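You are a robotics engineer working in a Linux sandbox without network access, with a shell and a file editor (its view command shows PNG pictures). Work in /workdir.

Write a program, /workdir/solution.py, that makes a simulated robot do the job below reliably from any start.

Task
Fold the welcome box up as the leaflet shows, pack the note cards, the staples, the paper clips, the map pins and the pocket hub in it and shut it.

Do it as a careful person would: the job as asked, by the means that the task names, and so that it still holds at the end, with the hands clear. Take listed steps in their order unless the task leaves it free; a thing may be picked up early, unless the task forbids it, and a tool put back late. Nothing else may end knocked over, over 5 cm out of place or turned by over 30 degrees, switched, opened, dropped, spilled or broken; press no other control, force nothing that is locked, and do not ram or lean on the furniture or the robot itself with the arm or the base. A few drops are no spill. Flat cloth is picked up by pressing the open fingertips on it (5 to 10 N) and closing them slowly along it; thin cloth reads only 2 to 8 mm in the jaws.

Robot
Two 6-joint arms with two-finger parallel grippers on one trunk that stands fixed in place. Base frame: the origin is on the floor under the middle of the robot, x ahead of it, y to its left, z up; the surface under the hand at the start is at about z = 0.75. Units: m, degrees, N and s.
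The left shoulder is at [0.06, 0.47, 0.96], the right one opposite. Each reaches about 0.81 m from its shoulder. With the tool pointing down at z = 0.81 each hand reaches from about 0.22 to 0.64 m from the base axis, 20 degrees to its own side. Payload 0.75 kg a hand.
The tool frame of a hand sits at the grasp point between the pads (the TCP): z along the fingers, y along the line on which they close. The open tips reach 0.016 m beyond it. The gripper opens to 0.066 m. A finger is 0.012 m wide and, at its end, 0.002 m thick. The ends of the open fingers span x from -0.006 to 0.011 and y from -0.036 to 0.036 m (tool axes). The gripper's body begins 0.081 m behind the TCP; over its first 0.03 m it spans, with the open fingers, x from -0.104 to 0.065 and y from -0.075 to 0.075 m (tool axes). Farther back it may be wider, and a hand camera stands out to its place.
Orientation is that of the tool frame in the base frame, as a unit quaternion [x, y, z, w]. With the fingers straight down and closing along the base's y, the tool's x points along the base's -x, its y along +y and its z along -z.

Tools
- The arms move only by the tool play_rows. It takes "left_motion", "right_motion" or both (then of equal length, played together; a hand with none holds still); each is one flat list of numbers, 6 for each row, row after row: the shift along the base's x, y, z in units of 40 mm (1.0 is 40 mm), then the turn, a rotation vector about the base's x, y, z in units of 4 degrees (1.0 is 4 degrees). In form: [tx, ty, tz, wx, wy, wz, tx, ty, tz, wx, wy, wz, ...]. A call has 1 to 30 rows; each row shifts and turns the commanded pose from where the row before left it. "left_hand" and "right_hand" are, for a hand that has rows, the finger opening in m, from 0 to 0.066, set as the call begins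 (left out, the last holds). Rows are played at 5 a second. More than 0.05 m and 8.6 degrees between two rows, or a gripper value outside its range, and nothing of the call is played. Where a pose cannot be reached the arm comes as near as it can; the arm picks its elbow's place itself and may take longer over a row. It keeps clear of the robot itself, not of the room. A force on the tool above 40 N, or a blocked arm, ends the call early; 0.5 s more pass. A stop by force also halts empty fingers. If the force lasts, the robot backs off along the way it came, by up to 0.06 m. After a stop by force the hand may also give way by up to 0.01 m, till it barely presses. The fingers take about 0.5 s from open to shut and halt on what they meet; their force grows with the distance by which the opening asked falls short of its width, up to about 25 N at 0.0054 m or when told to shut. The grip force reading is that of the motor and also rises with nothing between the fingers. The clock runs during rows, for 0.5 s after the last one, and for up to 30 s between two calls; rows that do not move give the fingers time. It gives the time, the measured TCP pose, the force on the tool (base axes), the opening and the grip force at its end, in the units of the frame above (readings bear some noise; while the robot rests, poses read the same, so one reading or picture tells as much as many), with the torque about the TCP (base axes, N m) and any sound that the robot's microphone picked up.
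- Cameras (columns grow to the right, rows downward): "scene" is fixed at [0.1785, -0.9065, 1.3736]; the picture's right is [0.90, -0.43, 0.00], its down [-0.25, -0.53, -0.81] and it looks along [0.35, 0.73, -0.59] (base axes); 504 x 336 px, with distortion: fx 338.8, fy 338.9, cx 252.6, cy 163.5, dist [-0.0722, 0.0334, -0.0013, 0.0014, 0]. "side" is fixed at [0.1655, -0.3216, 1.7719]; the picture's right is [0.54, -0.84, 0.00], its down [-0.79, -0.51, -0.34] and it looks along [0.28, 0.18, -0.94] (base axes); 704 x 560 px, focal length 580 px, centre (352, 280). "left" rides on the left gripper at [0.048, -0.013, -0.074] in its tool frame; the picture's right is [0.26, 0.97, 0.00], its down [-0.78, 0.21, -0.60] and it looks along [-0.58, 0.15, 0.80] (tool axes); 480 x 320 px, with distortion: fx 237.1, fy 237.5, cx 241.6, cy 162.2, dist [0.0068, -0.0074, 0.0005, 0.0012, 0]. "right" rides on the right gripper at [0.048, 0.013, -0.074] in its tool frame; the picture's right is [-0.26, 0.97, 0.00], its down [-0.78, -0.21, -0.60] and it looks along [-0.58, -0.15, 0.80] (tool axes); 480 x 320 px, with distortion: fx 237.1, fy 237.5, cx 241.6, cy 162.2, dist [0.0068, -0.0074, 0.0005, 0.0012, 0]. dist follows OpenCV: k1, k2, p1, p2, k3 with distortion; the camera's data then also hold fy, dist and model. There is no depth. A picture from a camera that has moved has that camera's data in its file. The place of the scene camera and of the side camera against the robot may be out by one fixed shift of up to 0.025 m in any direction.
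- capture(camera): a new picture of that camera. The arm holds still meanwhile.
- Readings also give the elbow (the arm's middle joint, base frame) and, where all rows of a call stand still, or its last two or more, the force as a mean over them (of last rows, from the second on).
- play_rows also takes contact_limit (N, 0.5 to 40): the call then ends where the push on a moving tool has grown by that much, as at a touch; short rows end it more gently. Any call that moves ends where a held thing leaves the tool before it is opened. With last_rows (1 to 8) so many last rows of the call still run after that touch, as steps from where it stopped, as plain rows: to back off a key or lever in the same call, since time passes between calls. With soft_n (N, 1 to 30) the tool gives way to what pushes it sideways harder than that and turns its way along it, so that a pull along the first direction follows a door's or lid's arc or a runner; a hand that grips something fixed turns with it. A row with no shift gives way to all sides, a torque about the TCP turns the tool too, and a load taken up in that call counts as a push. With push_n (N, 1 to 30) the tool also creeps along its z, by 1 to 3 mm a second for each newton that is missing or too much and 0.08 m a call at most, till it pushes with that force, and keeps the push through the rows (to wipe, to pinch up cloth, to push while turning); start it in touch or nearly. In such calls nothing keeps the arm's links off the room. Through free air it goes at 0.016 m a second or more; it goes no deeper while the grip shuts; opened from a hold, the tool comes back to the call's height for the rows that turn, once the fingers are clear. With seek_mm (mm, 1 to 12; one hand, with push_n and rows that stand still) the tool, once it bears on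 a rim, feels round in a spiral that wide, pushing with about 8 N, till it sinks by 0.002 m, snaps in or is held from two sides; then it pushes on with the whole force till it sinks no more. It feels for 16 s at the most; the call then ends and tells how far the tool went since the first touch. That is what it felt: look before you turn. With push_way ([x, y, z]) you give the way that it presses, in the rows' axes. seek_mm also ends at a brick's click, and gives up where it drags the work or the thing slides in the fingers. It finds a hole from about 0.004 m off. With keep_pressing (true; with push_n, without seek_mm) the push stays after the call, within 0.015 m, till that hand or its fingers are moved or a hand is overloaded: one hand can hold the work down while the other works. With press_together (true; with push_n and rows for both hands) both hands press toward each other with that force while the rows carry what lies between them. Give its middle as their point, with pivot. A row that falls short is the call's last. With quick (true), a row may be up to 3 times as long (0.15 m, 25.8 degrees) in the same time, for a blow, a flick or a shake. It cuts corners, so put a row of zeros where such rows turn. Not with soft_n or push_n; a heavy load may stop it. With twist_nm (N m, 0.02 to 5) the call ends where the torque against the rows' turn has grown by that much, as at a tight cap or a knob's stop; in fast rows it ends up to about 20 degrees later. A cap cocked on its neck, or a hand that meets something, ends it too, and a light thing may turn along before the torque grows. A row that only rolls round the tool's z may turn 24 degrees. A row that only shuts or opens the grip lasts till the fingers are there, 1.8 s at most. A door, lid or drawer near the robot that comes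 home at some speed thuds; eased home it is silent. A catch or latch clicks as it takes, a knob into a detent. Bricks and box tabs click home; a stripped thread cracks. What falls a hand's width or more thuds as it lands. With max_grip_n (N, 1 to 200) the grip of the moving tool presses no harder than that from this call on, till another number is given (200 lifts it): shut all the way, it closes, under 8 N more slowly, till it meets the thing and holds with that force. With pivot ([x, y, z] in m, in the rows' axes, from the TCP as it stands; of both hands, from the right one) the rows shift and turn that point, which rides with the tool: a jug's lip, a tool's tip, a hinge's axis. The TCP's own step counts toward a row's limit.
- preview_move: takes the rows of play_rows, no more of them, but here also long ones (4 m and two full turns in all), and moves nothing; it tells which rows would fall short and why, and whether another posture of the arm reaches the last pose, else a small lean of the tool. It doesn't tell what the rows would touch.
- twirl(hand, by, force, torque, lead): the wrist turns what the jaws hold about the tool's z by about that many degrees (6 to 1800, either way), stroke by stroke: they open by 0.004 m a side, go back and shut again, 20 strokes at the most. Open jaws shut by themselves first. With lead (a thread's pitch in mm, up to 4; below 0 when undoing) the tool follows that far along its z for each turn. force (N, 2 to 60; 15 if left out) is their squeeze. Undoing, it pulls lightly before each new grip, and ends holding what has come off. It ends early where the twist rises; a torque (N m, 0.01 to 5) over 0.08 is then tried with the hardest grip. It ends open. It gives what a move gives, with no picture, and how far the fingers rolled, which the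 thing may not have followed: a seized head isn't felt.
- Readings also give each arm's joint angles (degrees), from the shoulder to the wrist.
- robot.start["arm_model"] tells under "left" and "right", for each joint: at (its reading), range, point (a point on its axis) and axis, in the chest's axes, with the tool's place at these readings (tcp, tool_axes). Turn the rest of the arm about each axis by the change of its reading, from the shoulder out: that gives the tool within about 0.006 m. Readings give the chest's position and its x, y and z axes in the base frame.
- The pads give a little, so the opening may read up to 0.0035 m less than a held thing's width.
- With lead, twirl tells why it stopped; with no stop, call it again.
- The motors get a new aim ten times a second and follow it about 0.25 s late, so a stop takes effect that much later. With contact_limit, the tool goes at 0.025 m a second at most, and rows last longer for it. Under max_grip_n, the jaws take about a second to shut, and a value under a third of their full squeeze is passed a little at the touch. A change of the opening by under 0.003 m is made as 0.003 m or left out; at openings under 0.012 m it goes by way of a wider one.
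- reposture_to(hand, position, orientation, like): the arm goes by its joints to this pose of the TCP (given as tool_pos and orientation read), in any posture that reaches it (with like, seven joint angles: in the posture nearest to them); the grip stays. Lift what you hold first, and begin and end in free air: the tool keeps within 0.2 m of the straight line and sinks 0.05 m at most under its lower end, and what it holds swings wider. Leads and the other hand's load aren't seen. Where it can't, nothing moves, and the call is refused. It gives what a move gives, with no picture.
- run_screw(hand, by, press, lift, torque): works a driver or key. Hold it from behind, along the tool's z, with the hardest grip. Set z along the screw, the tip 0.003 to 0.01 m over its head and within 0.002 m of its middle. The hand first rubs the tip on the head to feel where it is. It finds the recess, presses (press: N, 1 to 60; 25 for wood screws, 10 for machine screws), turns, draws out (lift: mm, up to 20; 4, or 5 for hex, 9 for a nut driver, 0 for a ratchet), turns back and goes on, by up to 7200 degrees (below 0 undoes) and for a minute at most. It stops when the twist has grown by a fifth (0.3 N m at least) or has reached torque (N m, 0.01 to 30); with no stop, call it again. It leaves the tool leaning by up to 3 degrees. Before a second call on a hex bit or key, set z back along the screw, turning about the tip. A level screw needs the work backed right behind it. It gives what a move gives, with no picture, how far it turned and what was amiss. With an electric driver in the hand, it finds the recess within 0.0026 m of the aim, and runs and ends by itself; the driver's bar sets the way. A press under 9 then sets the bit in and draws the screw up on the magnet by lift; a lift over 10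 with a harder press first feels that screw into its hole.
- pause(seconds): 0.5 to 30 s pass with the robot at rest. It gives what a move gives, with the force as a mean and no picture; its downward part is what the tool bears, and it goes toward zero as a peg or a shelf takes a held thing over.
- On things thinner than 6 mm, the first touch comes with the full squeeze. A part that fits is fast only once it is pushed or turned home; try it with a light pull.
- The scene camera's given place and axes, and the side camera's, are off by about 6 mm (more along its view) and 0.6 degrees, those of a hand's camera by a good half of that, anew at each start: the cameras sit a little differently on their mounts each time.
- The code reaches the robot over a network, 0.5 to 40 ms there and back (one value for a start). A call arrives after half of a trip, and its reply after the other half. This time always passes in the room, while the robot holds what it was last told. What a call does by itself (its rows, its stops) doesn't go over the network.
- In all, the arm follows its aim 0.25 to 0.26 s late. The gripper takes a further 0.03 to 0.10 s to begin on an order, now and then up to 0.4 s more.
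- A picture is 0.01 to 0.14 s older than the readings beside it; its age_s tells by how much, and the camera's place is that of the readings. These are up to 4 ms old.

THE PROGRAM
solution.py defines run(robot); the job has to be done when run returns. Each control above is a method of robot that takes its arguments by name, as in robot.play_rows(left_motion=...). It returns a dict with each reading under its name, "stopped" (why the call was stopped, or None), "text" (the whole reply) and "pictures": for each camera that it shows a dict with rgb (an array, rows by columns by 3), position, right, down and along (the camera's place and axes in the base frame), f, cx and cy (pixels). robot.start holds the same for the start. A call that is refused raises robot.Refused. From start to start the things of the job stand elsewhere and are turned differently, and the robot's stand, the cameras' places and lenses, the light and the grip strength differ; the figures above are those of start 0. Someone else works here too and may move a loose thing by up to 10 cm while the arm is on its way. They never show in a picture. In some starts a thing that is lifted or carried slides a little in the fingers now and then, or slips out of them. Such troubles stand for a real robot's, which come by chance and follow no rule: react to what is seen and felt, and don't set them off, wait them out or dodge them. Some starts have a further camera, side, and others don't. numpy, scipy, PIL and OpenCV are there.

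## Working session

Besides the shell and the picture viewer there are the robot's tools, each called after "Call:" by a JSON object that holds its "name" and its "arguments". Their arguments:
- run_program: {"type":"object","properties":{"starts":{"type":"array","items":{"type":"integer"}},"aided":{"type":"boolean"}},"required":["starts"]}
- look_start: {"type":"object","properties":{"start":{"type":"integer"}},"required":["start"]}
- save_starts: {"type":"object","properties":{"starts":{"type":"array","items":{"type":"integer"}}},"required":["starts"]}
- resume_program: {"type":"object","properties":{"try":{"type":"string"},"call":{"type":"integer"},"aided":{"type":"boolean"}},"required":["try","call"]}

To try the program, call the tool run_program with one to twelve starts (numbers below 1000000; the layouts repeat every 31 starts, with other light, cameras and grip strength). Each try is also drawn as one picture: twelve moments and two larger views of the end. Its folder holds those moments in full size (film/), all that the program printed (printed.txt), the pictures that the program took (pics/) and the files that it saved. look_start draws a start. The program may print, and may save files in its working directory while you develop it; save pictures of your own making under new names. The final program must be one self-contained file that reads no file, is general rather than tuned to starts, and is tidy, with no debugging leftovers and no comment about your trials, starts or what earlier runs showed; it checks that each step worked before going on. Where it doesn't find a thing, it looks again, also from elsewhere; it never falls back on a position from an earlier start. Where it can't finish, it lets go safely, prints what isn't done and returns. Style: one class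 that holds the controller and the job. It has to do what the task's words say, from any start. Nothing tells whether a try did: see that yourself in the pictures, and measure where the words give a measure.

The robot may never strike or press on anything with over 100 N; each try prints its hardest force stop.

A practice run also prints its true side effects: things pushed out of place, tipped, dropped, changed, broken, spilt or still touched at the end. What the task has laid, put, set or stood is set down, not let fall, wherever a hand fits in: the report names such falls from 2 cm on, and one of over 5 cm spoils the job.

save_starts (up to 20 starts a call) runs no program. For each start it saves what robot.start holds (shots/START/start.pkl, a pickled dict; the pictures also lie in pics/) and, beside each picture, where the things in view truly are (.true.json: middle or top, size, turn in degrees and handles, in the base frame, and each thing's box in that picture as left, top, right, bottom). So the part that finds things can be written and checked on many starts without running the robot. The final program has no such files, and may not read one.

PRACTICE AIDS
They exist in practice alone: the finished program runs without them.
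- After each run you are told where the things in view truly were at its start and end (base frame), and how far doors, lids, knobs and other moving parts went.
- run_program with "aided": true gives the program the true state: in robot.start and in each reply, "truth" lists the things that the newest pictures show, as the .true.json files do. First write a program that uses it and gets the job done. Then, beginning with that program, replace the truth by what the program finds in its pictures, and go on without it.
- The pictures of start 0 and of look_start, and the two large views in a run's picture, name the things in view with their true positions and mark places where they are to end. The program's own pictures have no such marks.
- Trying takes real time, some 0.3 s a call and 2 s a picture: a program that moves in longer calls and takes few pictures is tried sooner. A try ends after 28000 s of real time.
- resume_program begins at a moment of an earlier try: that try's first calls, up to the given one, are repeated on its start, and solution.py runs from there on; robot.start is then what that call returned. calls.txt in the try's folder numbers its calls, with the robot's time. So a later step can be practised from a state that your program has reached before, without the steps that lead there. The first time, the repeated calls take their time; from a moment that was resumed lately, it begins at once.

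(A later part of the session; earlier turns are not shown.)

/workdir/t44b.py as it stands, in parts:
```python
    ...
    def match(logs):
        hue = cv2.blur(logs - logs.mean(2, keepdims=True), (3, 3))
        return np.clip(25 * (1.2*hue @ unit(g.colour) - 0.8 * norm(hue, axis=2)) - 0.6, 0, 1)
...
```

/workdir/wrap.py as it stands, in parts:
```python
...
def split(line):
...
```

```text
start 331: the program ran to its end; ended at 2021 s after 989 calls; force stops 1, the hardest at 43 N; side effects: none; picture: runs/132_start331/film.png
truly, at the start (base frame, m): welcome box middle [0.474, -0.243, 0.751], turned -166.0 degrees; note cards middle [0.385, 0.15, 0.763], turned 96.0 degrees; welcome box inside top [0.474, -0.244, 0.753], turned -166.0 degrees; staples middle [0.472, 0.127, 0.762], turned -179.0 degrees; paper clips middle [0.467, 0.192, 0.764], turned -174.0 degrees; map pins middle [0.57, 0.128, 0.764], turned 179.0 degrees; pocket hub middle [0.564, 0.195, 0.762], turned -175.0 degrees; welcome box right front ear middle [0.326, -0.168, 0.751], turned to -0.0 degrees (shut 90.0, open 0.0); welcome box wall top middle [0.442, -0.113, 0.751], turned to -0.0 degrees (shut 90.0, open 0.0); welcome box front wall middle [0.449, -0.14, 0.751], turned to -0.0 degrees (shut 90.0, open 0.0); welcome box inner wall middle [0.436, -0.087, 0.751], turned to -0.0 degrees (shut 90.0, open 0.0); welcome box right side middle [0.352, -0.273, 0.751], turned to 0.0 degrees (shut 90.0, open 0.0); goods tray middle [0.483, 0.155, 0.754], turned 93.0 degrees; welcome box right back ear middle [0.377, -0.375, 0.751], turned to 0.0 degrees (shut 90.0, open 0.0); welcome box left front ear middle [0.57, -0.109, 0.751], turned to -0.0 degrees (shut 90.0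, open 0.0); welcome box back wall middle [0.499, -0.346, 0.751], turned to -0.0 degrees (shut 90.0, open 0.0)
truly, at the end (base frame, m): welcome box middle [0.398, -0.02, 0.751], turned -169.0 degrees; note cards middle [0.397, -0.03, 0.762], turned 101.0 degrees; welcome box inside top [0.399, -0.022, 0.753], turned -169.0 degrees; staples middle [0.337, -0.005, 0.761], turned 100.0 degrees; paper clips middle [0.449, 0.014, 0.763], turned 102.0 degrees; map pins middle [0.352, -0.072, 0.763], turned 102.0 degrees; pocket hub middle [0.459, -0.047, 0.761], turned 101.0 degrees; goods tray middle [0.484, 0.17, 0.754], turned 94.0 degrees; welcome box right back ear middle [0.341, -0.111, 0.775], turned to 90.3 degrees (shut 90.0, open 0.0); welcome box back wall middle [0.414, -0.101, 0.776], turned to 87.4 degrees (shut 90.0, open 0.0); welcome box wall top middle [0.383, 0.057, 0.799], turned to 91.4 degrees (shut 90.0, open 0.0); welcome box front wall middle [0.382, 0.06, 0.776], turned to 89.4 degrees (shut 90.0, open 0.0); welcome box left front ear middle [0.453, 0.071, 0.775], turned to 89.6 degrees (shut 90.0, open 0.0); welcome box inner wall middle [0.383, 0.053, 0.776], turned to 87.7 degrees (shut 90.0, open 0.0); welcome box lid flap middle [0.384, 0.049, 0.782], turned to 87.7 degrees (shut 90.0, open 0.0); welcome box right front ear middle [0.312, 0.043, 0.775], turned to 89.6 degrees (shut 90.0, open 0.0)
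truly, parts that move: welcome box right front ear turns from 90 (shut) to 0 (open) degrees: -0 at the start, -67.1 to 148.2 on the way, 89.6 at the end; welcome box wall top turns from 90 (shut) to 0 (open) degrees: -0 at the start, -0.1 to 98.9 on the way, 91.4 at the end; welcome box front wall turns from 90 (shut) to 0 (open) degrees: -0 at the start, -3.7 to 90.6 on the way, 89.4 at the end; welcome box inner wall turns from 90 (shut) to 0 (open) degrees: -0 at the start, -1.4 to 108.9 on the way, 87.7 at the end; welcome box right side turns from 90 (shut) to 0 (open) degrees: 0 at the start, 0 to 156.8 on the way, 91.5 at the end; welcome box right back ear turns from 90 (shut) to 0 (open) degrees: 0 at the start, -67.1 to 154.4 on the way, 90.3 at the end; welcome box left front ear turns from 90 (shut) to 0 (open) degrees: -0 at the start, -66.7 to 146.5 on the way, 89.6 at the end; welcome box back wall turns from 90 (shut) to 0 (open) degrees: -0 at the start, -1.1 to 90.6 on the way, 87.4 at the end

start 332: the program ran to its end; ended at 2181 s after 1067 calls; force stops 0; side effects: none; picture: runs/132_start332/film.png
truly, at the start (base frame, m): welcome box middle [0.484, -0.189, 0.751], turned 180.0 degrees; note cards middle [0.609, 0.23, 0.763], turned -52.0 degrees; welcome box inside top [0.484, -0.19, 0.753], turned 180.0 degrees; staples middle [0.522, 0.203, 0.762], turned 33.0 degrees; paper clips middle [0.562, 0.15, 0.764], turned 38.0 degrees; map pins middle [0.441, 0.15, 0.764], turned 31.0 degrees; pocket hub middle [0.482, 0.096, 0.762], turned 37.0 degrees; goods tray middle [0.529, 0.173, 0.754], turned -55.0 degrees; welcome box right front ear middle [0.359, -0.08, 0.751], turned to -0.0 degrees (shut 90.0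, open 0.0); welcome box right side middle [0.359, -0.188, 0.751], turned to 0.0 degrees (shut 90.0, open 0.0); welcome box inner wall middle [0.485, -0.028, 0.751], turned to -0.0 degrees (shut 90.0, open 0.0); welcome box front wall middle [0.485, -0.083, 0.751], turned to -0.0 degrees (shut 90.0, open 0.0); welcome box wall top middle [0.485, -0.055, 0.751], turned to -0.0 degrees (shut 90.0, open 0.0); welcome box right back ear middle [0.358, -0.293, 0.751], turned to 0.0 degrees (shut 90.0, open 0.0); welcome box back wall middle [0.484, -0.294, 0.751], turned to -0.0 degrees (shut 90.0, open 0.0); welcome box left front ear middle [0.611, -0.082, 0.751], turned to -0.0 degrees (shut 90.0, open 0.0)
truly, at the end (base frame, m): welcome box middle [0.391, -0.101, 0.751], turned -165.0 degrees; note cards middle [0.395, -0.113, 0.762], turned -76.0 degrees; welcome box inside top [0.391, -0.103, 0.753], turned -165.0 degrees; staples middle [0.329, -0.092, 0.761], turned 105.0 degrees; paper clips middle [0.438, -0.057, 0.763], turned 103.0 degrees; map pins middle [0.35, -0.155, 0.763], turned 107.0 degrees; pocket hub middle [0.459, -0.125, 0.761], turned -74.0 degrees; welcome box right back ear middle [0.34, -0.196, 0.775], turned to 90.7 degrees (shut 90.0, open 0.0); welcome box back wall middle [0.413, -0.181, 0.776], turned to 87.4 degrees (shut 90.0, open 0.0); welcome box right lid wing middle [0.301, -0.13, 0.782], turned to 98.5 degrees (shut 90.0, open 0.0); welcome box right side middle [0.294, -0.128, 0.776], turned to 91.6 degrees (shut 90.0, open 0.0); welcome box lid middle [0.393, -0.108, 0.801], turned to 91.7 degrees (shut 90.0, open 0.0); welcome box left back ear middle [0.483, -0.157, 0.775], turned to 90.3 degrees (shut 90.0, open 0.0);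 goods tray middle [0.529, 0.173, 0.754], turned -55.0 degrees; welcome box left lid wing middle [0.484, -0.08, 0.782], turned to 96.3 degrees (shut 90.0, open 0.0); welcome box left side middle [0.489, -0.074, 0.776], turned to 90.1 degrees (shut 90.0, open 0.0)
truly, parts that move: welcome box right front ear turns from 90 (shut) to 0 (open) degrees: -0 at the start, -40.6 to 147.6 on the way, 89.6 at the end; welcome box right side turns from 90 (shut) to 0 (open) degrees: 0 at the start, 0 to 149.6 on the way, 91.6 at the end; welcome box inner wall turns from 90 (shut) to 0 (open) degrees: -0 at the start, -1 to 109.6 on the way, 85.5 at the end; welcome box front wall turns from 90 (shut) to 0 (open) degrees: -0 at the start, -2.4 to 90.7 on the way, 89.4 at the end; welcome box wall top turns from 90 (shut) to 0 (open) degrees: -0 at the start, -0.1 to 98.5 on the way, 93.6 at the end; welcome box right back ear turns from 90 (shut) to 0 (open) degrees: 0 at the start, -40.7 to 154.4 on the way, 90.7 at the end; welcome box back wall turns from 90 (shut) to 0 (open) degrees: -0 at the start, -0.5 to 90.6 on the way, 87.4 at the end; welcome box left front ear turns from 90 (shut) to 0 (open) degrees: -0 at the start, -49.2 to 148.3 on the way, 89.6 at the end

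start 333: the program ran to its end; ended at 2114 s after 1046 calls; force stops 0; side effects: none; picture: runs/132_start333/film.png
truly, at the start (base frame, m): welcome box middle [0.477, -0.179, 0.751], turned 155.0 degrees; note cards middle [0.661, 0.174, 0.763], turned -80.0 degrees; welcome box inside top [0.476, -0.181, 0.753], turned 155.0 degrees; staples middle [0.572, 0.192, 0.762], turned 5.0 degrees; paper clips middle [0.582, 0.126, 0.764], turned 10.0 degrees; map pins middle [0.476, 0.184, 0.764], turned 3.0 degrees; pocket hub middle [0.485, 0.117, 0.762], turned 9.0 degrees; welcome box right side middle [0.363, -0.126, 0.751], turned to 0.0 degrees (shut 90.0, open 0.0); welcome box right front ear middle [0.408, -0.029, 0.751], turned to -0.0 degrees (shut 90.0, open 0.0); welcome box right back ear middle [0.319, -0.222, 0.751], turned to 0.0 degrees (shut 90.0, open 0.0); welcome box front wall middle [0.522, -0.083, 0.751], turned to -0.0 degrees (shut 90.0, open 0.0); welcome box wall top middle [0.533, -0.058, 0.751], turned to -0.0 degrees (shut 90.0, open 0.0); welcome box right lid wing middle [0.284, -0.321, 0.751], turned to 0.0 degrees (shut 90.0, open 0.0); welcome box back wall middle [0.433, -0.275, 0.751], turned to -0.0 degrees (shut 90.0, open 0.0); welcome box inner wall middle [0.544, -0.034, 0.751], turned to -0.0 degrees (shut 90.0, open 0.0); goods tray middle [0.564, 0.162, 0.754], turned -83.0 degrees
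truly, at the end (base frame, m): welcome box middle [0.361, -0.03, 0.751], turned 178.0 degrees; note cards middle [0.361, -0.039, 0.762], turned -92.0 degrees; welcome box inside top [0.361, -0.032, 0.753], turned 178.0 degrees; staples middle [0.307, -0.003, 0.761], turned -93.0 degrees; paper clips middle [0.415, -0.004, 0.763], turned -92.0 degrees; map pins middle [0.305, -0.07, 0.763], turned -92.0 degrees; pocket hub middle [0.415, -0.068, 0.761], turned -92.0 degrees; welcome box back wall middle [0.357, -0.113, 0.776], turned to 87.5 degrees (shut 90.0, open 0.0); welcome box right back ear middle [0.284, -0.105, 0.775], turned to 90.7 degrees (shut 90.0, open 0.0); welcome box left back ear middle [0.431, -0.111, 0.775], turned to 90.6 degrees (shut 90.0, open 0.0); goods tray middle [0.564, 0.163, 0.754], turned -83.0 degrees; welcome box wall top middle [0.364, 0.048, 0.799], turned to 93.4 degrees (shut 90.0, open 0.0); welcome box front wall middle [0.364, 0.052, 0.776], turned to 89.4 degrees (shut 90.0, open 0.0); welcome box right front ear middle [0.293, 0.051, 0.775], turned to 89.6 degrees (shut 90.0, open 0.0); welcome box lid middle [0.361, -0.037, 0.799], turned to 92.8 degrees (shut 90.0, open 0.0); welcome box inner wall middle [0.364, 0.045, 0.776], turned to 85.8 degrees (shut 90.0, open 0.0)
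truly, parts that move: welcome box right side turns from 90 (shut) to 0 (open) degrees: 0 at the start, 0 to 160.6 on the way, 91.6 at the end; welcome box right front ear turns from 90 (shut) to 0 (open) degrees: -0 at the start, -73.9 to 147.7 on the way, 89.6 at the end; welcome box right back ear turns from 90 (shut) to 0 (open) degrees: 0 at the start, -73.9 to 154.6 on the way, 90.7 at the end; welcome box front wall turns from 90 (shut) to 0 (open) degrees: -0 at the start, -3.2 to 90.6 on the way, 89.4 at the end; welcome box wall top turns from 90 (shut) to 0 (open) degrees: -0 at the start, -0 to 98.4 on the way, 93.4 at the end; welcome box right lid wing turns from 90 (shut) to 0 (open) degrees: 0 at the start, 0 to 164.2 on the way, 97 at the end; welcome box back wall turns from 90 (shut) to 0 (open) degrees: -0 at the start, -1.9 to 90.6 on the way, 87.5 at the end; welcome box inner wall turns from 90 (shut) to 0 (open) degrees: -0 at the start, -1.1 to 110 on the way, 85.8 at the end

start 334: the program ran to its end; ended at 1945 s after 962 calls; force stops 0; side effects: none; picture: runs/132_start334/film.png
truly, at the start (base frame, m): welcome box middle [0.368, -0.076, 0.751], turned -174.0 degrees; note cards middle [0.414, 0.18, 0.763], turned -162.0 degrees; welcome box inside top [0.369, -0.078, 0.753], turned -174.0 degrees; staples middle [0.42, 0.27, 0.762], turned -77.0 degrees; paper clips middle [0.357, 0.251, 0.764], turned -72.0 degrees; map pins middle [0.399, 0.365, 0.764], turned -79.0 degrees; pocket hub middle [0.334, 0.346, 0.762], turned -73.0 degrees; welcome box front wall middle [0.356, 0.029, 0.751], turned to -0.0 degrees (shut 90.0, open 0.0); welcome box wall top middle [0.353, 0.056, 0.751], turned to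 -0.0 degrees (shut 90.0, open 0.0); welcome box inner wall middle [0.35, 0.083, 0.751], turned to 0.0 degrees (shut 90.0, open 0.0); welcome box right front ear middle [0.231, 0.016, 0.751], turned to -0.0 degrees (shut 90.0, open 0.0); welcome box left front ear middle [0.481, 0.045, 0.751], turned to -0.0 degrees (shut 90.0, open 0.0); goods tray middle [0.39, 0.275, 0.754], turned -165.0 degrees; welcome box right side middle [0.244, -0.09, 0.751], turned to 0.0 degrees (shut 90.0, open 0.0); welcome box left side middle [0.493, -0.062, 0.751], turned to 0.0 degrees (shut 90.0, open 0.0); welcome box back wall middle [0.38, -0.181, 0.751], turned to -0.0 degrees (shut 90.0, open 0.0)
truly, at the end (base frame, m): welcome box middle [0.382, 0.003, 0.751], turned -172.0 degrees; note cards middle [0.38, -0.009, 0.762], turned -82.0 degrees; welcome box inside top [0.382, 0.001, 0.753], turned -172.0 degrees; staples middle [0.323, 0.019, 0.761], turned -82.0 degrees; paper clips middle [0.43, 0.037, 0.763], turned -82.0 degrees; map pins middle [0.331, -0.05, 0.763], turned -82.0 degrees; pocket hub middle [0.442, -0.029, 0.761], turned -81.0 degrees; goods tray middle [0.39, 0.275, 0.754], turned -165.0 degrees; welcome box wall top middle [0.37, 0.08, 0.8], turned to 89.8 degrees (shut 90.0, open 0.0); welcome box right back ear middle [0.32, -0.085, 0.775], turned to 90.2 degrees (shut 90.0, open 0.0); welcome box front wall middle [0.37, 0.084, 0.776], turned to 89.4 degrees (shut 90.0, open 0.0); welcome box back wall middle [0.394, -0.079, 0.776], turned to 87.4 degrees (shut 90.0, open 0.0); welcome box inner wall middle [0.371, 0.077, 0.776], turned to 89.3 degrees (shut 90.0, open 0.0); welcome box lid flap middle [0.371, 0.072, 0.782], turned to 87.6 degrees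 (shut 90.0, open 0.0); welcome box left front ear middle [0.442, 0.091, 0.775], turned to 89.6 degrees (shut 90.0, open 0.0); welcome box right front ear middle [0.299, 0.07, 0.775], turned to 89.6 degrees (shut 90.0, open 0.0)
truly, parts that move: welcome box front wall turns from 90 (shut) to 0 (open) degrees: -0 at the start, -2 to 90.9 on the way, 89.4 at the end; welcome box wall top turns from 90 (shut) to 0 (open) degrees: -0 at the start, -0.1 to 98.9 on the way, 89.8 at the end; welcome box inner wall turns from 90 (shut) to 0 (open) degrees: 0 at the start, -0.8 to 111.4 on the way, 89.3 at the end; welcome box right front ear turns from 90 (shut) to 0 (open) degrees: -0 at the start, -62.1 to 148 on the way, 89.6 at the end; welcome box left front ear turns from 90 (shut) to 0 (open) degrees: -0 at the start, -52.4 to 148.6 on the way, 89.6 at the end; welcome box right side turns from 90 (shut) to 0 (open) degrees: 0 at the start, 0 to 154.9 on the way, 91.6 at the end; welcome box left side turns from 90 (shut) to 0 (open) degrees: 0 at the start, 0 to 152.8 on the way, 90.1 at the end; welcome box back wall turns from 90 (shut) to 0 (open) degrees: -0 at the start, -2.1 to 90.6 on the way, 87.4 at the end

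start 335: the program ran to its end; ended at 1934 s after 920 calls; force stops 0; side effects: none; picture: runs/132_start335/film.png
truly, at the start (base frame, m): welcome box middle [0.4, -0.269, 0.751], turned -165.0 degrees; note cards middle [0.551, 0.028, 0.763], turned -113.0 degrees; welcome box inside top [0.401, -0.271, 0.753], turned -165.0 degrees; staples middle [0.487, 0.091, 0.762], turned -28.0 degrees; paper clips middle [0.459, 0.031, 0.764], turned -23.0 degrees; map pins middle [0.401, 0.138, 0.764], turned -30.0 degrees; pocket hub middle [0.373, 0.076, 0.762], turned -24.0 degrees; goods tray middle [0.463, 0.072, 0.754], turned -116.0 degrees; welcome box front wall middle [0.374, -0.167, 0.751], turned to -0.0 degrees (shut 90.0, open 0.0); welcome box wall top middle [0.367, -0.141, 0.751], turned to -0.0 degrees (shut 90.0, open 0.0); welcome box inner wall middle [0.36, -0.115, 0.751], turned to -0.0 degrees (shut 90.0, open 0.0); welcome box right front ear middle [0.252, -0.197, 0.751], turned to -0.0 degrees (shut 90.0, open 0.0); welcome box right side middle [0.279, -0.301, 0.751], turned to 0.0 degrees (shut 90.0, open 0.0); welcome box left front ear middle [0.495, -0.134, 0.751], turned to -0.0 degrees (shut 90.0, open 0.0); welcome box left side middle [0.522, -0.238, 0.751], turned to 0.0 degrees (shut 90.0, open 0.0); welcome box back wall middle [0.427, -0.372, 0.751], turned to -0.0 degrees (shut 90.0, open 0.0)
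truly, at the end (base frame, m): welcome box middle [0.351, -0.105, 0.751], turned 179.0 degrees; note cards middle [0.351, -0.12, 0.762], turned 89.0 degrees; welcome box inside top [0.351, -0.107, 0.753], turned 179.0 degrees; staples middle [0.294, -0.085, 0.761], turned -91.0 degrees; paper clips middle [0.406, -0.08, 0.763], turned -91.0 degrees; map pins middle [0.297, -0.149, 0.763], turned -90.0 degrees; pocket hub middle [0.407, -0.152, 0.761], turned -91.0 degrees; welcome box back wall middle [0.35, -0.188, 0.776], turned to 87.4 degrees (shut 90.0, open 0.0); welcome box right back ear middle [0.276, -0.182, 0.775], turned to 89.5 degrees (shut 90.0, open 0.0); welcome box left back ear middle [0.424, -0.184, 0.775], turned to 89.5 degrees (shut 90.0, open 0.0); welcome box lid middle [0.351, -0.112, 0.799], turned to 93.2 degrees (shut 90.0, open 0.0); welcome box right lid wing middle [0.256, -0.108, 0.78], turned to 96.6 degrees (shut 90.0, open 0.0); welcome box right side middle [0.25, -0.104, 0.776], turned to 91.5 degrees (shut 90.0, open 0.0); welcome box left lid wing middle [0.446, -0.11, 0.78], turned to 96.1 degrees (shut 90.0, open 0.0); welcome box left side middle [0.452, -0.106, 0.776], turned to 91.6 degrees (shut 90.0, open 0.0); goods tray middle [0.465, 0.078, 0.754], turned -114.0 degrees
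truly, parts that move: welcome box front wall turns from 90 (shut) to 0 (open) degrees: -0 at the start, -3.4 to 90.9 on the way, 89.4 at the end; welcome box wall top turns from 90 (shut) to 0 (open) degrees: -0 at the start, -0 to 98.5 on the way, 91.4 at the end; welcome box inner wall turns from 90 (shut) to 0 (open) degrees: -0 at the start, -1.1 to 110 on the way, 87.7 at the end; welcome box right front ear turns from 90 (shut) to 0 (open) degrees: -0 at the start, -70 to 147.9 on the way, 89.6 at the end; welcome box right side turns from 90 (shut) to 0 (open) degrees: 0 at the start, 0 to 157.7 on the way, 91.5 at the end; welcome box left front ear turns from 90 (shut) to 0 (open) degrees: -0 at the start, -48.8 to 147.3 on the way, 89.6 at the end; welcome box left side turns from 90 (shut) to 0 (open) degrees: 0 at the start, 0 to 151.9 on the way, 91.6 at the end; welcome box back wall turns from 90 (shut) to 0 (open) degrees: -0 at the start, -1.5 to 90.6 on the way, 87.4 at the end

start 336: the program ran to its end; ended at 1995 s after 980 calls; force stops 0; side effects: none; picture: runs/132_start336/film.png
truly, at the start (base frame, m): welcome box middle [0.417, -0.141, 0.751], turned 164.0 degrees; note cards middle [0.497, 0.24, 0.763], turned -95.0 degrees; welcome box inside top [0.416, -0.142, 0.753], turned 164.0 degrees; staples middle [0.416, 0.28, 0.762], turned -10.0 degrees; paper clips middle [0.408, 0.214, 0.764], turned -5.0 degrees; map pins middle [0.32, 0.298, 0.764], turned -12.0 degrees; pocket hub middle [0.313, 0.23, 0.762], turned -6.0 degrees; goods tray middle [0.4, 0.254, 0.754], turned -98.0 degrees; welcome box right side middle [0.296, -0.107, 0.751], turned to 0.0 degrees (shut 90.0, open 0.0); welcome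 box right front ear middle [0.325, -0.004, 0.751], turned to -0.0 degrees (shut 90.0, open 0.0); welcome box right back ear middle [0.268, -0.208, 0.751], turned to 0.0 degrees (shut 90.0, open 0.0); welcome box front wall middle [0.445, -0.039, 0.751], turned to -0.0 degrees (shut 90.0, open 0.0); welcome box wall top middle [0.453, -0.013, 0.751], turned to -0.0 degrees (shut 90.0, open 0.0); welcome box inner wall middle [0.46, 0.013, 0.751], turned to -0.0 degrees (shut 90.0, open 0.0); welcome box back wall middle [0.388, -0.243, 0.751], turned to -0.0 degrees (shut 90.0, open 0.0); welcome box right lid wing middle [0.249, -0.311, 0.751], turned to 0.0 degrees (shut 90.0, open 0.0)
truly, at the end (base frame, m): welcome box middle [0.378, -0.001, 0.751], turned -172.0 degrees; note cards middle [0.377, -0.009, 0.762], turned -81.0 degrees; welcome box inside top [0.379, -0.003, 0.753], turned -172.0 degrees; staples middle [0.322, 0.015, 0.761], turned -82.0 degrees; paper clips middle [0.431, 0.027, 0.763], turned 101.0 degrees; map pins middle [0.33, -0.049, 0.763], turned 98.0 degrees; pocket hub middle [0.438, -0.029, 0.761], turned 100.0 degrees; goods tray middle [0.4, 0.254, 0.754], turned -98.0 degrees; welcome box wall top middle [0.368, 0.076, 0.799], turned to 91.1 degrees (shut 90.0, open 0.0); welcome box back wall middle [0.39, -0.083, 0.776], turned to 87.4 degrees (shut 90.0, open 0.0); welcome box front wall middle [0.367, 0.08, 0.776], turned to 89.4 degrees (shut 90.0, open 0.0); welcome box inner wall middle [0.368, 0.073, 0.776], turned to 88.0 degrees (shut 90.0, open 0.0); welcome box lid flap middle [0.369, 0.068, 0.781], turned to 87.5 degrees (shut 90.0, open 0.0); welcome box left front ear middle [0.439, 0.086, 0.775], turned to 89.6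 degrees (shut 90.0, open 0.0); welcome box left back ear middle [0.462, -0.069, 0.775], turned to 90.4 degrees (shut 90.0, open 0.0); welcome box right lid wing middle [0.285, -0.018, 0.782], turned to 95.3 degrees (shut 90.0, open 0.0)
truly, parts that move: welcome box right side turns from 90 (shut) to 0 (open) degrees: 0 at the start, 0 to 152 on the way, 91.6 at the end; welcome box right front ear turns from 90 (shut) to 0 (open) degrees: -0 at the start, -49.9 to 147.1 on the way, 89.6 at the end; welcome box right back ear turns from 90 (shut) to 0 (open) degrees: 0 at the start, -49.8 to 154.3 on the way, 90.6 at the end; welcome box front wall turns from 90 (shut) to 0 (open) degrees: -0 at the start, -4.1 to 91 on the way, 89.4 at the end; welcome box wall top turns from 90 (shut) to 0 (open) degrees: -0 at the start, -0.1 to 98.8 on the way, 91.1 at the end; welcome box inner wall turns from 90 (shut) to 0 (open) degrees: -0 at the start, -0.9 to 109.4 on the way, 88 at the end; welcome box back wall turns from 90 (shut) to 0 (open) degrees: -0 at the start, -1 to 90.6 on the way, 87.4 at the end; welcome box right lid wing turns from 90 (shut) to 0 (open) degrees: 0 at the start, 0 to 161.9 on the way, 95.3 at the end

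start 337: the program ran to its end; ended at 2065 s after 1008 calls; force stops 0; side effects: none; picture: runs/132_start337/film.png
truly, at the start (base frame, m): welcome box middle [0.397, -0.236, 0.751], turned -168.0 degrees; note cards middle [0.43, 0.074, 0.763], turned -171.0 degrees; welcome box inside top [0.397, -0.237, 0.753], turned -168.0 degrees; staples middle [0.449, 0.163, 0.762], turned -86.0 degrees; paper clips middle [0.384, 0.154, 0.764], turned -81.0 degrees; map pins middle [0.443, 0.26, 0.764], turned -88.0 degrees; pocket hub middle [0.376, 0.251, 0.762], turned -82.0 degrees; welcome box inner wall middle [0.364, -0.079, 0.751], turned to 0.0 degrees (shut 90.0, open 0.0); welcome box wall top middle [0.369, -0.105, 0.751], turned to -0.0 degrees (shut 90.0, open 0.0); welcome box front wall middle [0.375, -0.132, 0.751], turned to -0.0 degrees (shut 90.0, open 0.0); welcome box right front ear middle [0.252, -0.157, 0.751], turned to -0.0 degrees (shut 90.0, open 0.0); welcome box left front ear middle [0.497, -0.105, 0.751], turned to -0.0 degrees (shut 90.0, open 0.0); welcome box right side middle [0.274, -0.262, 0.751], turned to 0.0 degrees (shut 90.0, open 0.0); welcome box left side middle [0.52, -0.21, 0.751], turned to 0.0 degrees (shut 90.0, open 0.0); welcome box back wall middle [0.419, -0.339, 0.751], turned to -0.0 degrees (shut 90.0, open 0.0); goods tray middle [0.42, 0.172, 0.754], turned -174.0 degrees
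truly, at the end (base frame, m): welcome box middle [0.359, -0.099, 0.751], turned -176.0 degrees; note cards middle [0.354, -0.108, 0.762], turned 93.0 degrees; welcome box inside top [0.359, -0.101, 0.753], turned -176.0 degrees; staples middle [0.302, -0.082, 0.761], turned -87.0 degrees; paper clips middle [0.412, -0.067, 0.763], turned -86.0 degrees; map pins middle [0.311, -0.151, 0.763], turned -87.0 degrees; pocket hub middle [0.417, -0.136, 0.761], turned -87.0 degrees; welcome box right back ear middle [0.291, -0.183, 0.775], turned to 89.5 degrees (shut 90.0, open 0.0); welcome box back wall middle [0.365, -0.182, 0.776], turned to 87.5 degrees (shut 90.0, open 0.0); welcome box left back ear middle [0.44, -0.172, 0.776], turned to 89.4 degrees (shut 90.0, open 0.0); goods tray middle [0.42, 0.173, 0.754], turned -174.0 degrees; welcome box lid middle [0.36, -0.106, 0.798], turned to 93.3 degrees (shut 90.0, open 0.0); welcome box right lid wing middle [0.266, -0.111, 0.78], turned to 98.4 degrees (shut 90.0, open 0.0); welcome box right side middle [0.259, -0.107, 0.776], turned to 91.6 degrees (shut 90.0, open 0.0); welcome box left lid wing middle [0.455, -0.097, 0.78], turned to 95.2 degrees (shut 90.0, open 0.0); welcome box left side middle [0.461, -0.092, 0.776], turned to 89.7 degrees (shut 90.0, open 0.0)
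truly, parts that move: welcome box inner wall turns from 90 (shut) to 0 (open) degrees: 0 at the start, -1.1 to 109.5 on the way, 85.2 at the end; welcome box wall top turns from 90 (shut) to 0 (open) degrees: -0 at the start, -0.1 to 97.8 on the way, 94 at the end; welcome box front wall turns from 90 (shut) to 0 (open) degrees: -0 at the start, -3 to 90.6 on the way, 89.4 at the end; welcome box right front ear turns from 90 (shut) to 0 (open) degrees: -0 at the start, -48 to 148.2 on the way, 89.6 at the end; welcome box left front ear turns from 90 (shut) to 0 (open) degrees: -0 at the start, -69.5 to 148.7 on the way, 89.6 at the end; welcome box right side turns from 90 (shut) to 0 (open) degrees: 0 at the start, 0 to 151.2 on the way, 91.6 at the end; welcome box left side turns from 90 (shut) to 0 (open) degrees: 0 at the start, 0 to 157.5 on the way, 89.7 at the end; welcome box back wall turns from 90 (shut) to 0 (open) degrees: -0 at the start, -1.1 to 90.6 on the way, 87.5 at the end

start 338: the program ran to its end; ended at 2078 s after 1045 calls; force stops 0; side effects: none; picture: runs/132_start338/film.png
truly, at the start (base frame, m): welcome box middle [0.367, -0.155, 0.751], turned -177.0 degrees; note cards middle [0.34, 0.145, 0.763], turned 82.0 degrees; welcome box inside top [0.367, -0.157, 0.753], turned -177.0 degrees; staples middle [0.419, 0.102, 0.762], turned 167.0 degrees; paper clips middle [0.429, 0.167, 0.764], turned 172.0 degrees; map pins middle [0.514, 0.08, 0.764], turned 165.0 degrees; pocket hub middle [0.524, 0.148, 0.762], turned 171.0 degrees; goods tray middle [0.436, 0.127, 0.754], turned 79.0 degrees; welcome box inner wall middle [0.359, 0.004, 0.751], turned to -0.0 degrees (shut 90.0, open 0.0); welcome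 box wall top middle [0.361, -0.022, 0.751], turned to -0.0 degrees (shut 90.0, open 0.0); welcome box right side middle [0.241, -0.161, 0.751], turned to 0.0 degrees (shut 90.0, open 0.0); welcome box front wall middle [0.362, -0.05, 0.751], turned to -0.0 degrees (shut 90.0, open 0.0); welcome box right front ear middle [0.236, -0.054, 0.751], turned to -0.0 degrees (shut 90.0, open 0.0); welcome box right back ear middle [0.246, -0.266, 0.751], turned to 0.0 degrees (shut 90.0, open 0.0); welcome box left front ear middle [0.487, -0.042, 0.751], turned to -0.0 degrees (shut 90.0, open 0.0); welcome box back wall middle [0.372, -0.261, 0.751], turned to -0.0 degrees (shut 90.0, open 0.0)
truly, at the end (base frame, m): welcome box middle [0.321, -0.045, 0.751], turned 180.0 degrees; note cards middle [0.317, -0.06, 0.762], turned 90.0 degrees; welcome box inside top [0.321, -0.047, 0.753], turned 180.0 degrees; staples middle [0.266, -0.022, 0.761], turned 89.0 degrees; paper clips middle [0.373, -0.02, 0.763], turned -88.0 degrees; map pins middle [0.266, -0.087, 0.763], turned 90.0 degrees; pocket hub middle [0.372, -0.086, 0.761], turned 88.0 degrees; welcome box back wall middle [0.32, -0.128, 0.776], turned to 87.4 degrees (shut 90.0, open 0.0); welcome box left back ear middle [0.394, -0.124, 0.775], turned to 90.8 degrees (shut 90.0, open 0.0); welcome box right back ear middle [0.246, -0.123, 0.775], turned to 90.6 degrees (shut 90.0, open 0.0); goods tray middle [0.436, 0.127, 0.754], turned 79.0 degrees; welcome box lid middle [0.321, -0.053, 0.799], turned to 92.6 degrees (shut 90.0, open 0.0); welcome box left lid wing middle [0.416, -0.05, 0.781], turned to 95.2 degrees (shut 90.0, open 0.0); welcome box wall top middle [0.321, 0.033, 0.799], turned to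 92.2 degrees (shut 90.0, open 0.0); welcome box right lid wing middle [0.226, -0.049, 0.781], turned to 95.7 degrees (shut 90.0, open 0.0); welcome box left side middle [0.422, -0.046, 0.776], turned to 91.6 degrees (shut 90.0, open 0.0)
truly, parts that move: welcome box inner wall turns from 90 (shut) to 0 (open) degrees: -0 at the start, -0 to 110.8 on the way, 87 at the end; welcome box wall top turns from 90 (shut) to 0 (open) degrees: -0 at the start, -0.1 to 98.5 on the way, 92.2 at the end; welcome box right side turns from 90 (shut) to 0 (open) degrees: 0 at the start, 0 to 148.1 on the way, 91.5 at the end; welcome box front wall turns from 90 (shut) to 0 (open) degrees: -0 at the start, -3.1 to 91 on the way, 89.4 at the end; welcome box right front ear turns from 90 (shut) to 0 (open) degrees: -0 at the start, -27.8 to 148.3 on the way, 89.6 at the end; welcome box right back ear turns from 90 (shut) to 0 (open) degrees: 0 at the start, -28.2 to 153.6 on the way, 90.6 at the end; welcome box left front ear turns from 90 (shut) to 0 (open) degrees: -0 at the start, -63.2 to 147.4 on the way, 89.6 at the end; welcome box back wall turns from 90 (shut) to 0 (open) degrees: -0 at the start, -0.8 to 90.6 on the way, 87.4 at the end

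start 339: the program ran to its end; ended at 1985 s after 967 calls; force stops 0; side effects: none; picture: runs/132_start339/film.png
truly, at the start (base frame, m): welcome box middle [0.407, -0.18, 0.751], turned 160.0 degrees; note cards middle [0.367, 0.118, 0.763], turned 119.0 degrees; welcome box inside top [0.406, -0.181, 0.753], turned 160.0 degrees; staples middle [0.456, 0.13, 0.762], turned -156.0 degrees; paper clips middle [0.426, 0.189, 0.764], turned -151.0 degrees; map pins middle [0.545, 0.169, 0.764], turned -158.0 degrees; pocket hub middle [0.514, 0.229, 0.762], turned -152.0 degrees; goods tray middle [0.455, 0.161, 0.754], turned 116.0 degrees; welcome box right side middle [0.289, -0.136, 0.751], turned to 0.0 degrees (shut 90.0, open 0.0); welcome box right front ear middle [0.326, -0.036, 0.751], turned to -0.0 degrees (shut 90.0, open 0.0); welcome box right back ear middle [0.253, -0.235, 0.751], turned to 0.0 degrees (shut 90.0, open 0.0); welcome box front wall middle [0.443, -0.08, 0.751], turned to -0.0 degrees (shut 90.0, open 0.0); welcome box wall top middle [0.452, -0.054, 0.751], turned to -0.0 degrees (shut 90.0, open 0.0); welcome box inner wall middle [0.462, -0.029, 0.751], turned to -0.0 degrees (shut 90.0, open 0.0); welcome box back wall middle [0.37, -0.279, 0.751], turned to -0.0 degrees (shut 90.0, open 0.0); welcome box right lid wing middle [0.226, -0.337, 0.751], turned to 0.0 degrees (shut 90.0, open 0.0)
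truly, at the end (base frame, m): welcome box middle [0.395, -0.069, 0.751], turned -172.0 degrees; note cards middle [0.397, -0.077, 0.762], turned 97.0 degrees; welcome box inside top [0.395, -0.071, 0.753], turned -172.0 degrees; staples middle [0.337, -0.054, 0.761], turned 98.0 degrees; paper clips middle [0.444, -0.039, 0.763], turned -84.0 degrees; map pins middle [0.347, -0.118, 0.763], turned 98.0 degrees; pocket hub middle [0.455, -0.098, 0.761], turned 99.0 degrees; welcome box right back ear middle [0.333, -0.157, 0.775], turned to 90.6 degrees (shut 90.0, open 0.0); welcome box back wall middle [0.407, -0.151, 0.776], turned to 87.5 degrees (shut 90.0, open 0.0); goods tray middle [0.453, 0.167, 0.754], turned 114.0 degrees; welcome box left back ear middle [0.479, -0.136, 0.775], turned to 90.5 degrees (shut 90.0, open 0.0); welcome box right lid wing middle [0.301, -0.087, 0.781], turned to 95.6 degrees (shut 90.0, open 0.0); box leaflet middle [0.7, -0.403, 0.883], turned -91.0 degrees; welcome box right side middle [0.295, -0.084, 0.776], turned to 91.6 degrees (shut 90.0, open 0.0); welcome box lid middle [0.396, -0.076, 0.799], turned to 92.8 degrees (shut 90.0, open 0.0); welcome box left lid wing middle [0.489, -0.059, 0.781], turned to 96.4 degrees (shut 90.0, open 0.0)
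truly, parts that move: welcome box right side turns from 90 (shut) to 0 (open) degrees: 0 at the start, 0 to 159.4 on the way, 91.6 at the end; welcome box right front ear turns from 90 (shut) to 0 (open) degrees: -0 at the start, -73.8 to 146.8 on the way, 89.6 at the end; welcome box right back ear turns from 90 (shut) to 0 (open) degrees: 0 at the start, -73.8 to 153.6 on the way, 90.6 at the end; welcome box front wall turns from 90 (shut) to 0 (open) degrees: -0 at the start, -6.2 to 90.9 on the way, 89.4 at the end; welcome box wall top turns from 90 (shut) to 0 (open) degrees: -0 at the start, -0.1 to 98.6 on the way, 93.6 at the end; welcome box inner wall turns from 90 (shut) to 0 (open) degrees: -0 at the start, -0.8 to 109.2 on the way, 85.5 at the end; welcome box back wall turns from 90 (shut) to 0 (open) degrees: -0 at the start, -1.1 to 90.6 on the way, 87.5 at the end; welcome box right lid wing turns from 90 (shut) to 0 (open) degrees: 0 at the start, 0 to 162.3 on the way, 95.6 at the end
```

```bash
cd /workdir; for d in runs/132_*; do echo $d $(wc -c < $d/printed.txt) $(head -c 300 $d/printed.txt); done
```

```text
runs/132_start328 0
runs/132_start329 0
runs/132_start330 0
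runs/132_start331 0
runs/132_start332 0
runs/132_start333 0
runs/132_start334 0
runs/132_start335 0
runs/132_start336 0
runs/132_start337 0
runs/132_start338 0
runs/132_start339 0
```

```bash
cd /workdir; grep -v "play_rows$\|capture$\|pause$" runs/132_start331/calls.txt | head -20; echo; grep -v "play_rows$\|capture$\|pause$" runs/132_start330/calls.txt | head; python3 - <<'E'
import glob,cv2,numpy as np,re,os
key=lambda p:int(re.match(r'\d+',os.path.basename(p)).group())
def tile(fs,out,lab,w=360,h=240,n=4):
    ims=[]
    for f in fs:
        im=cv2.resize(cv2.imread(f),(w,h),interpolation=cv2.INTER_AREA); cv2.putText(im,lab(f),(5,20),0,.6,(0,255,255),2); ims.append(im)
    cv2.imwrite(out,np.vstack([np.hstack(ims[i:i+n]) for i in range(0,len(ims),n)]))
tile([sorted(glob.glob(d+'/pics/*.png'),key=key)[-1] for d in sorted(glob.glob('runs/132_*'))],'v/a.png',lambda f:f.split('/')[1][-3:])
tile(sorted(glob.glob('runs/132_start330/pics/*.png'),key=key)[-24:],'v/b.png',os.path.basename)
E
```

```text
1 0.8 s reposture_to
2 1.5 s reposture_to

1 0.8 s reposture_to
2 1.5 s reposture_to
```

View /workdir/v/a.png

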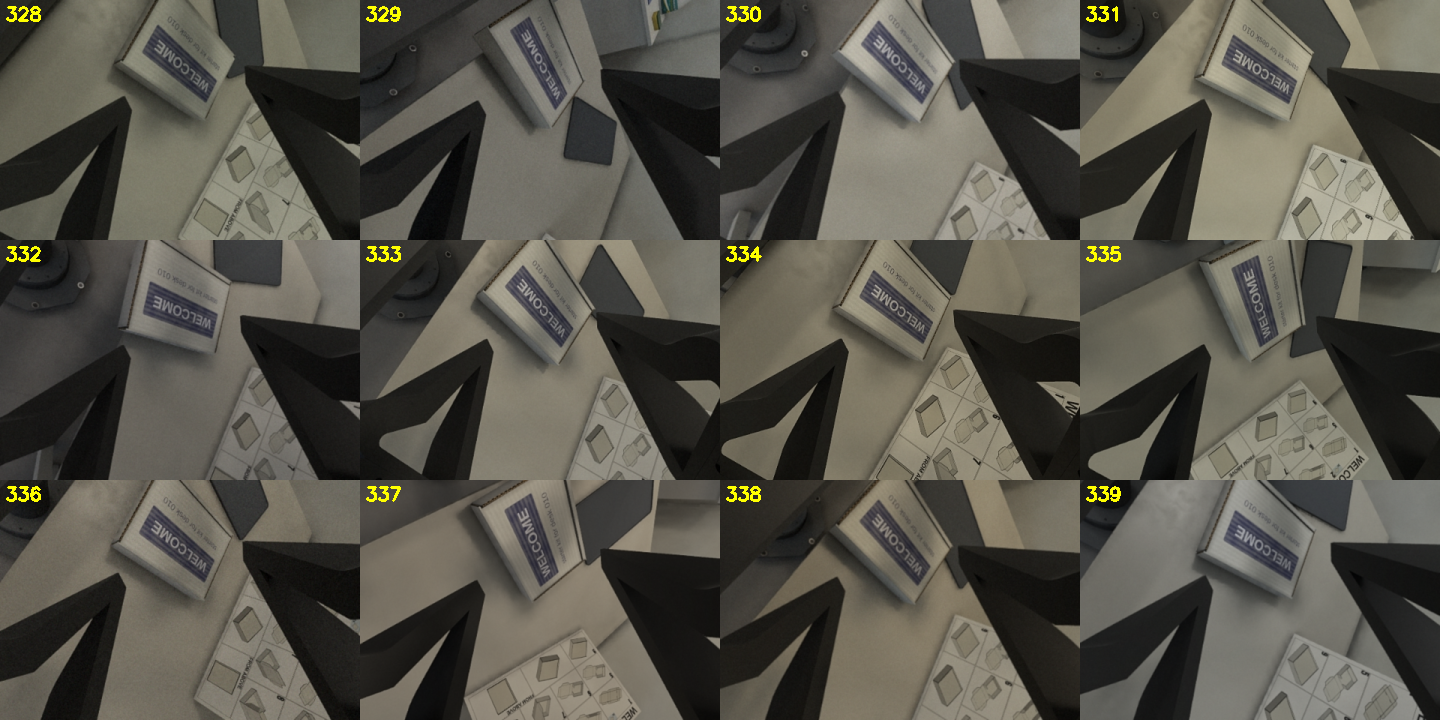

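View /workdir/v/b.png

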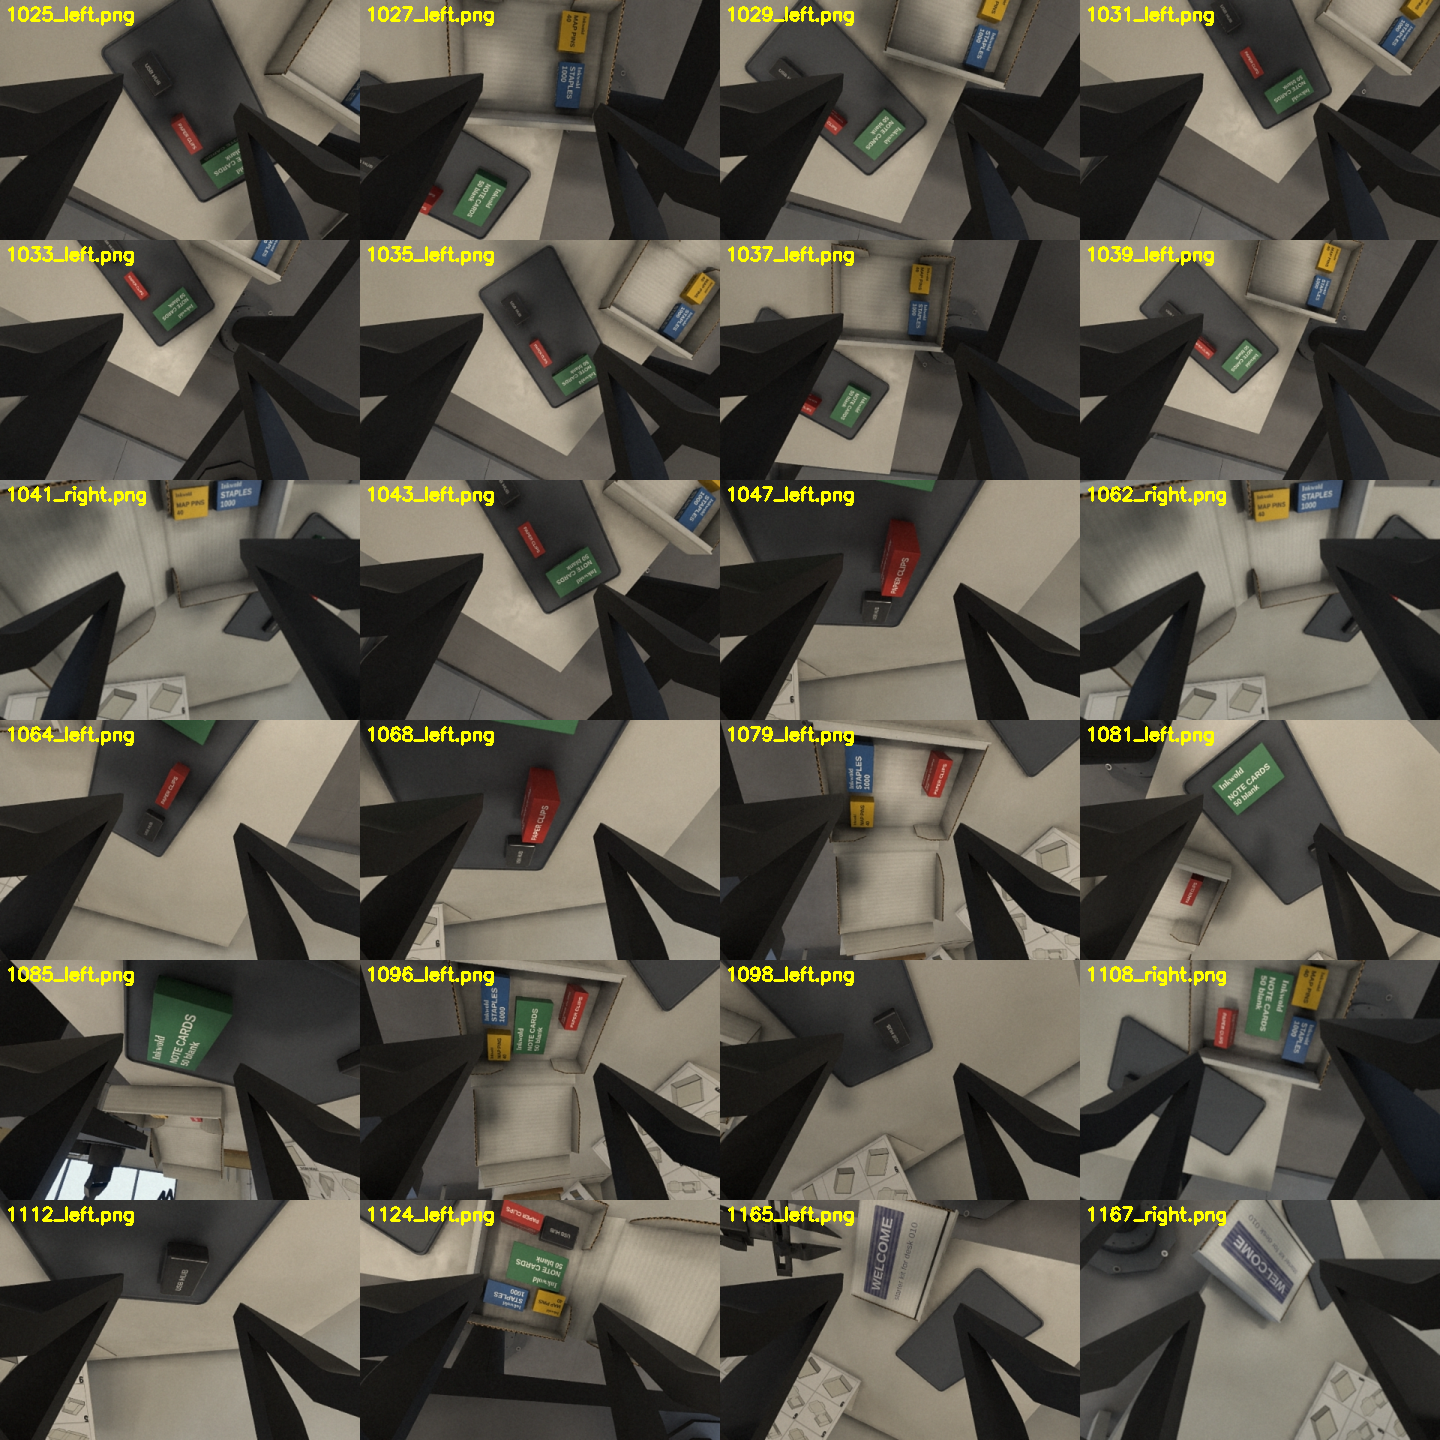

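```bash
cd /workdir && python3 - <<'E'
import glob,cv2,numpy as np,re,os
key=lambda p:int(re.match(r'\d+',os.path.basename(p)).group())
def tile(fs,out,lab,w=360,h=240,n=4):
    ims=[]
    for f in fs:
        im=cv2.resize(cv2.imread(f),(w,h),interpolation=cv2.INTER_AREA); cv2.putText(im,lab(f),(5,20),0,.6,(0,255,255),2); ims.append(im)
    cv2.imwrite(out,np.vstack([np.hstack(ims[i:i+n]) for i in range(0,len(ims),n)]))
tile(sorted(glob.glob('runs/132_start330/pics/*.png'),key=key)[-36:-24],'v/b.png',os.path.basename)
E
sed -n 915,1005p runs/132_start330/calls.txt | awk '{printf "%s:%s%s ",$1,$2,($4=="capture"?"C":"")}'
```

```text
915:1918.7 916:1918.7C 917:1921.4 918:1921.5C 919:1928.3 920:1929.2 921:1929.3C 922:1930.5 923:1931.8 924:1933.6 925:1934.3 926:1935.9 927:1939.3 928:1940.6 929:1941.8 930:1943.5 931:1946.4 932:1946.4C 933:1949.4 934:1949.4C 935:1954.9 936:1958.6 937:1959.6 938:1961.2 939:1962.1 940:1964.3 941:1965.2 942:1966.4 943:1970.0 944:1970.0C 945:1975.7 946:1979.7 947:1980.7 948:1980.7C 949:1981.9 950:1983.3 951:1986.0 952:1986.8 953:1988.1 954:1989.7 955:1990.8 956:1993.7 957:1993.7C 958:2000.3 959:2000.4C 960:2002.4 961:2002.4C 962:2006.0 963:2006.1C 964:2008.7 965:2008.7C 966:2010.5 967:2010.5C 968:2012.5 969:2012.6C 970:2014.7 971:2014.7C 972:2019.1 973:2019.1C 974:2022.2 975:2022.2C 976:2024.2 977:2024.3C 978:2025.7 979:2025.7C 980:2030.1 981:2030.1C 982:2032.9 983:2038.9 984:2039.8 985:2039.9C 986:2041.1 987:2042.2 988:2044.0 989:2044.7 990:2046.3 991:2048.3 992:2049.4 993:2052.0 994:2053.2 995:2054.9 996:2056.1 997:2061.2 998:2063.8 999:2063.8C 1000:2068.8 1001:2068.8C 1002:2071.6 1003:2075.0 1004:2075.9 1005:2075.9C 
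```

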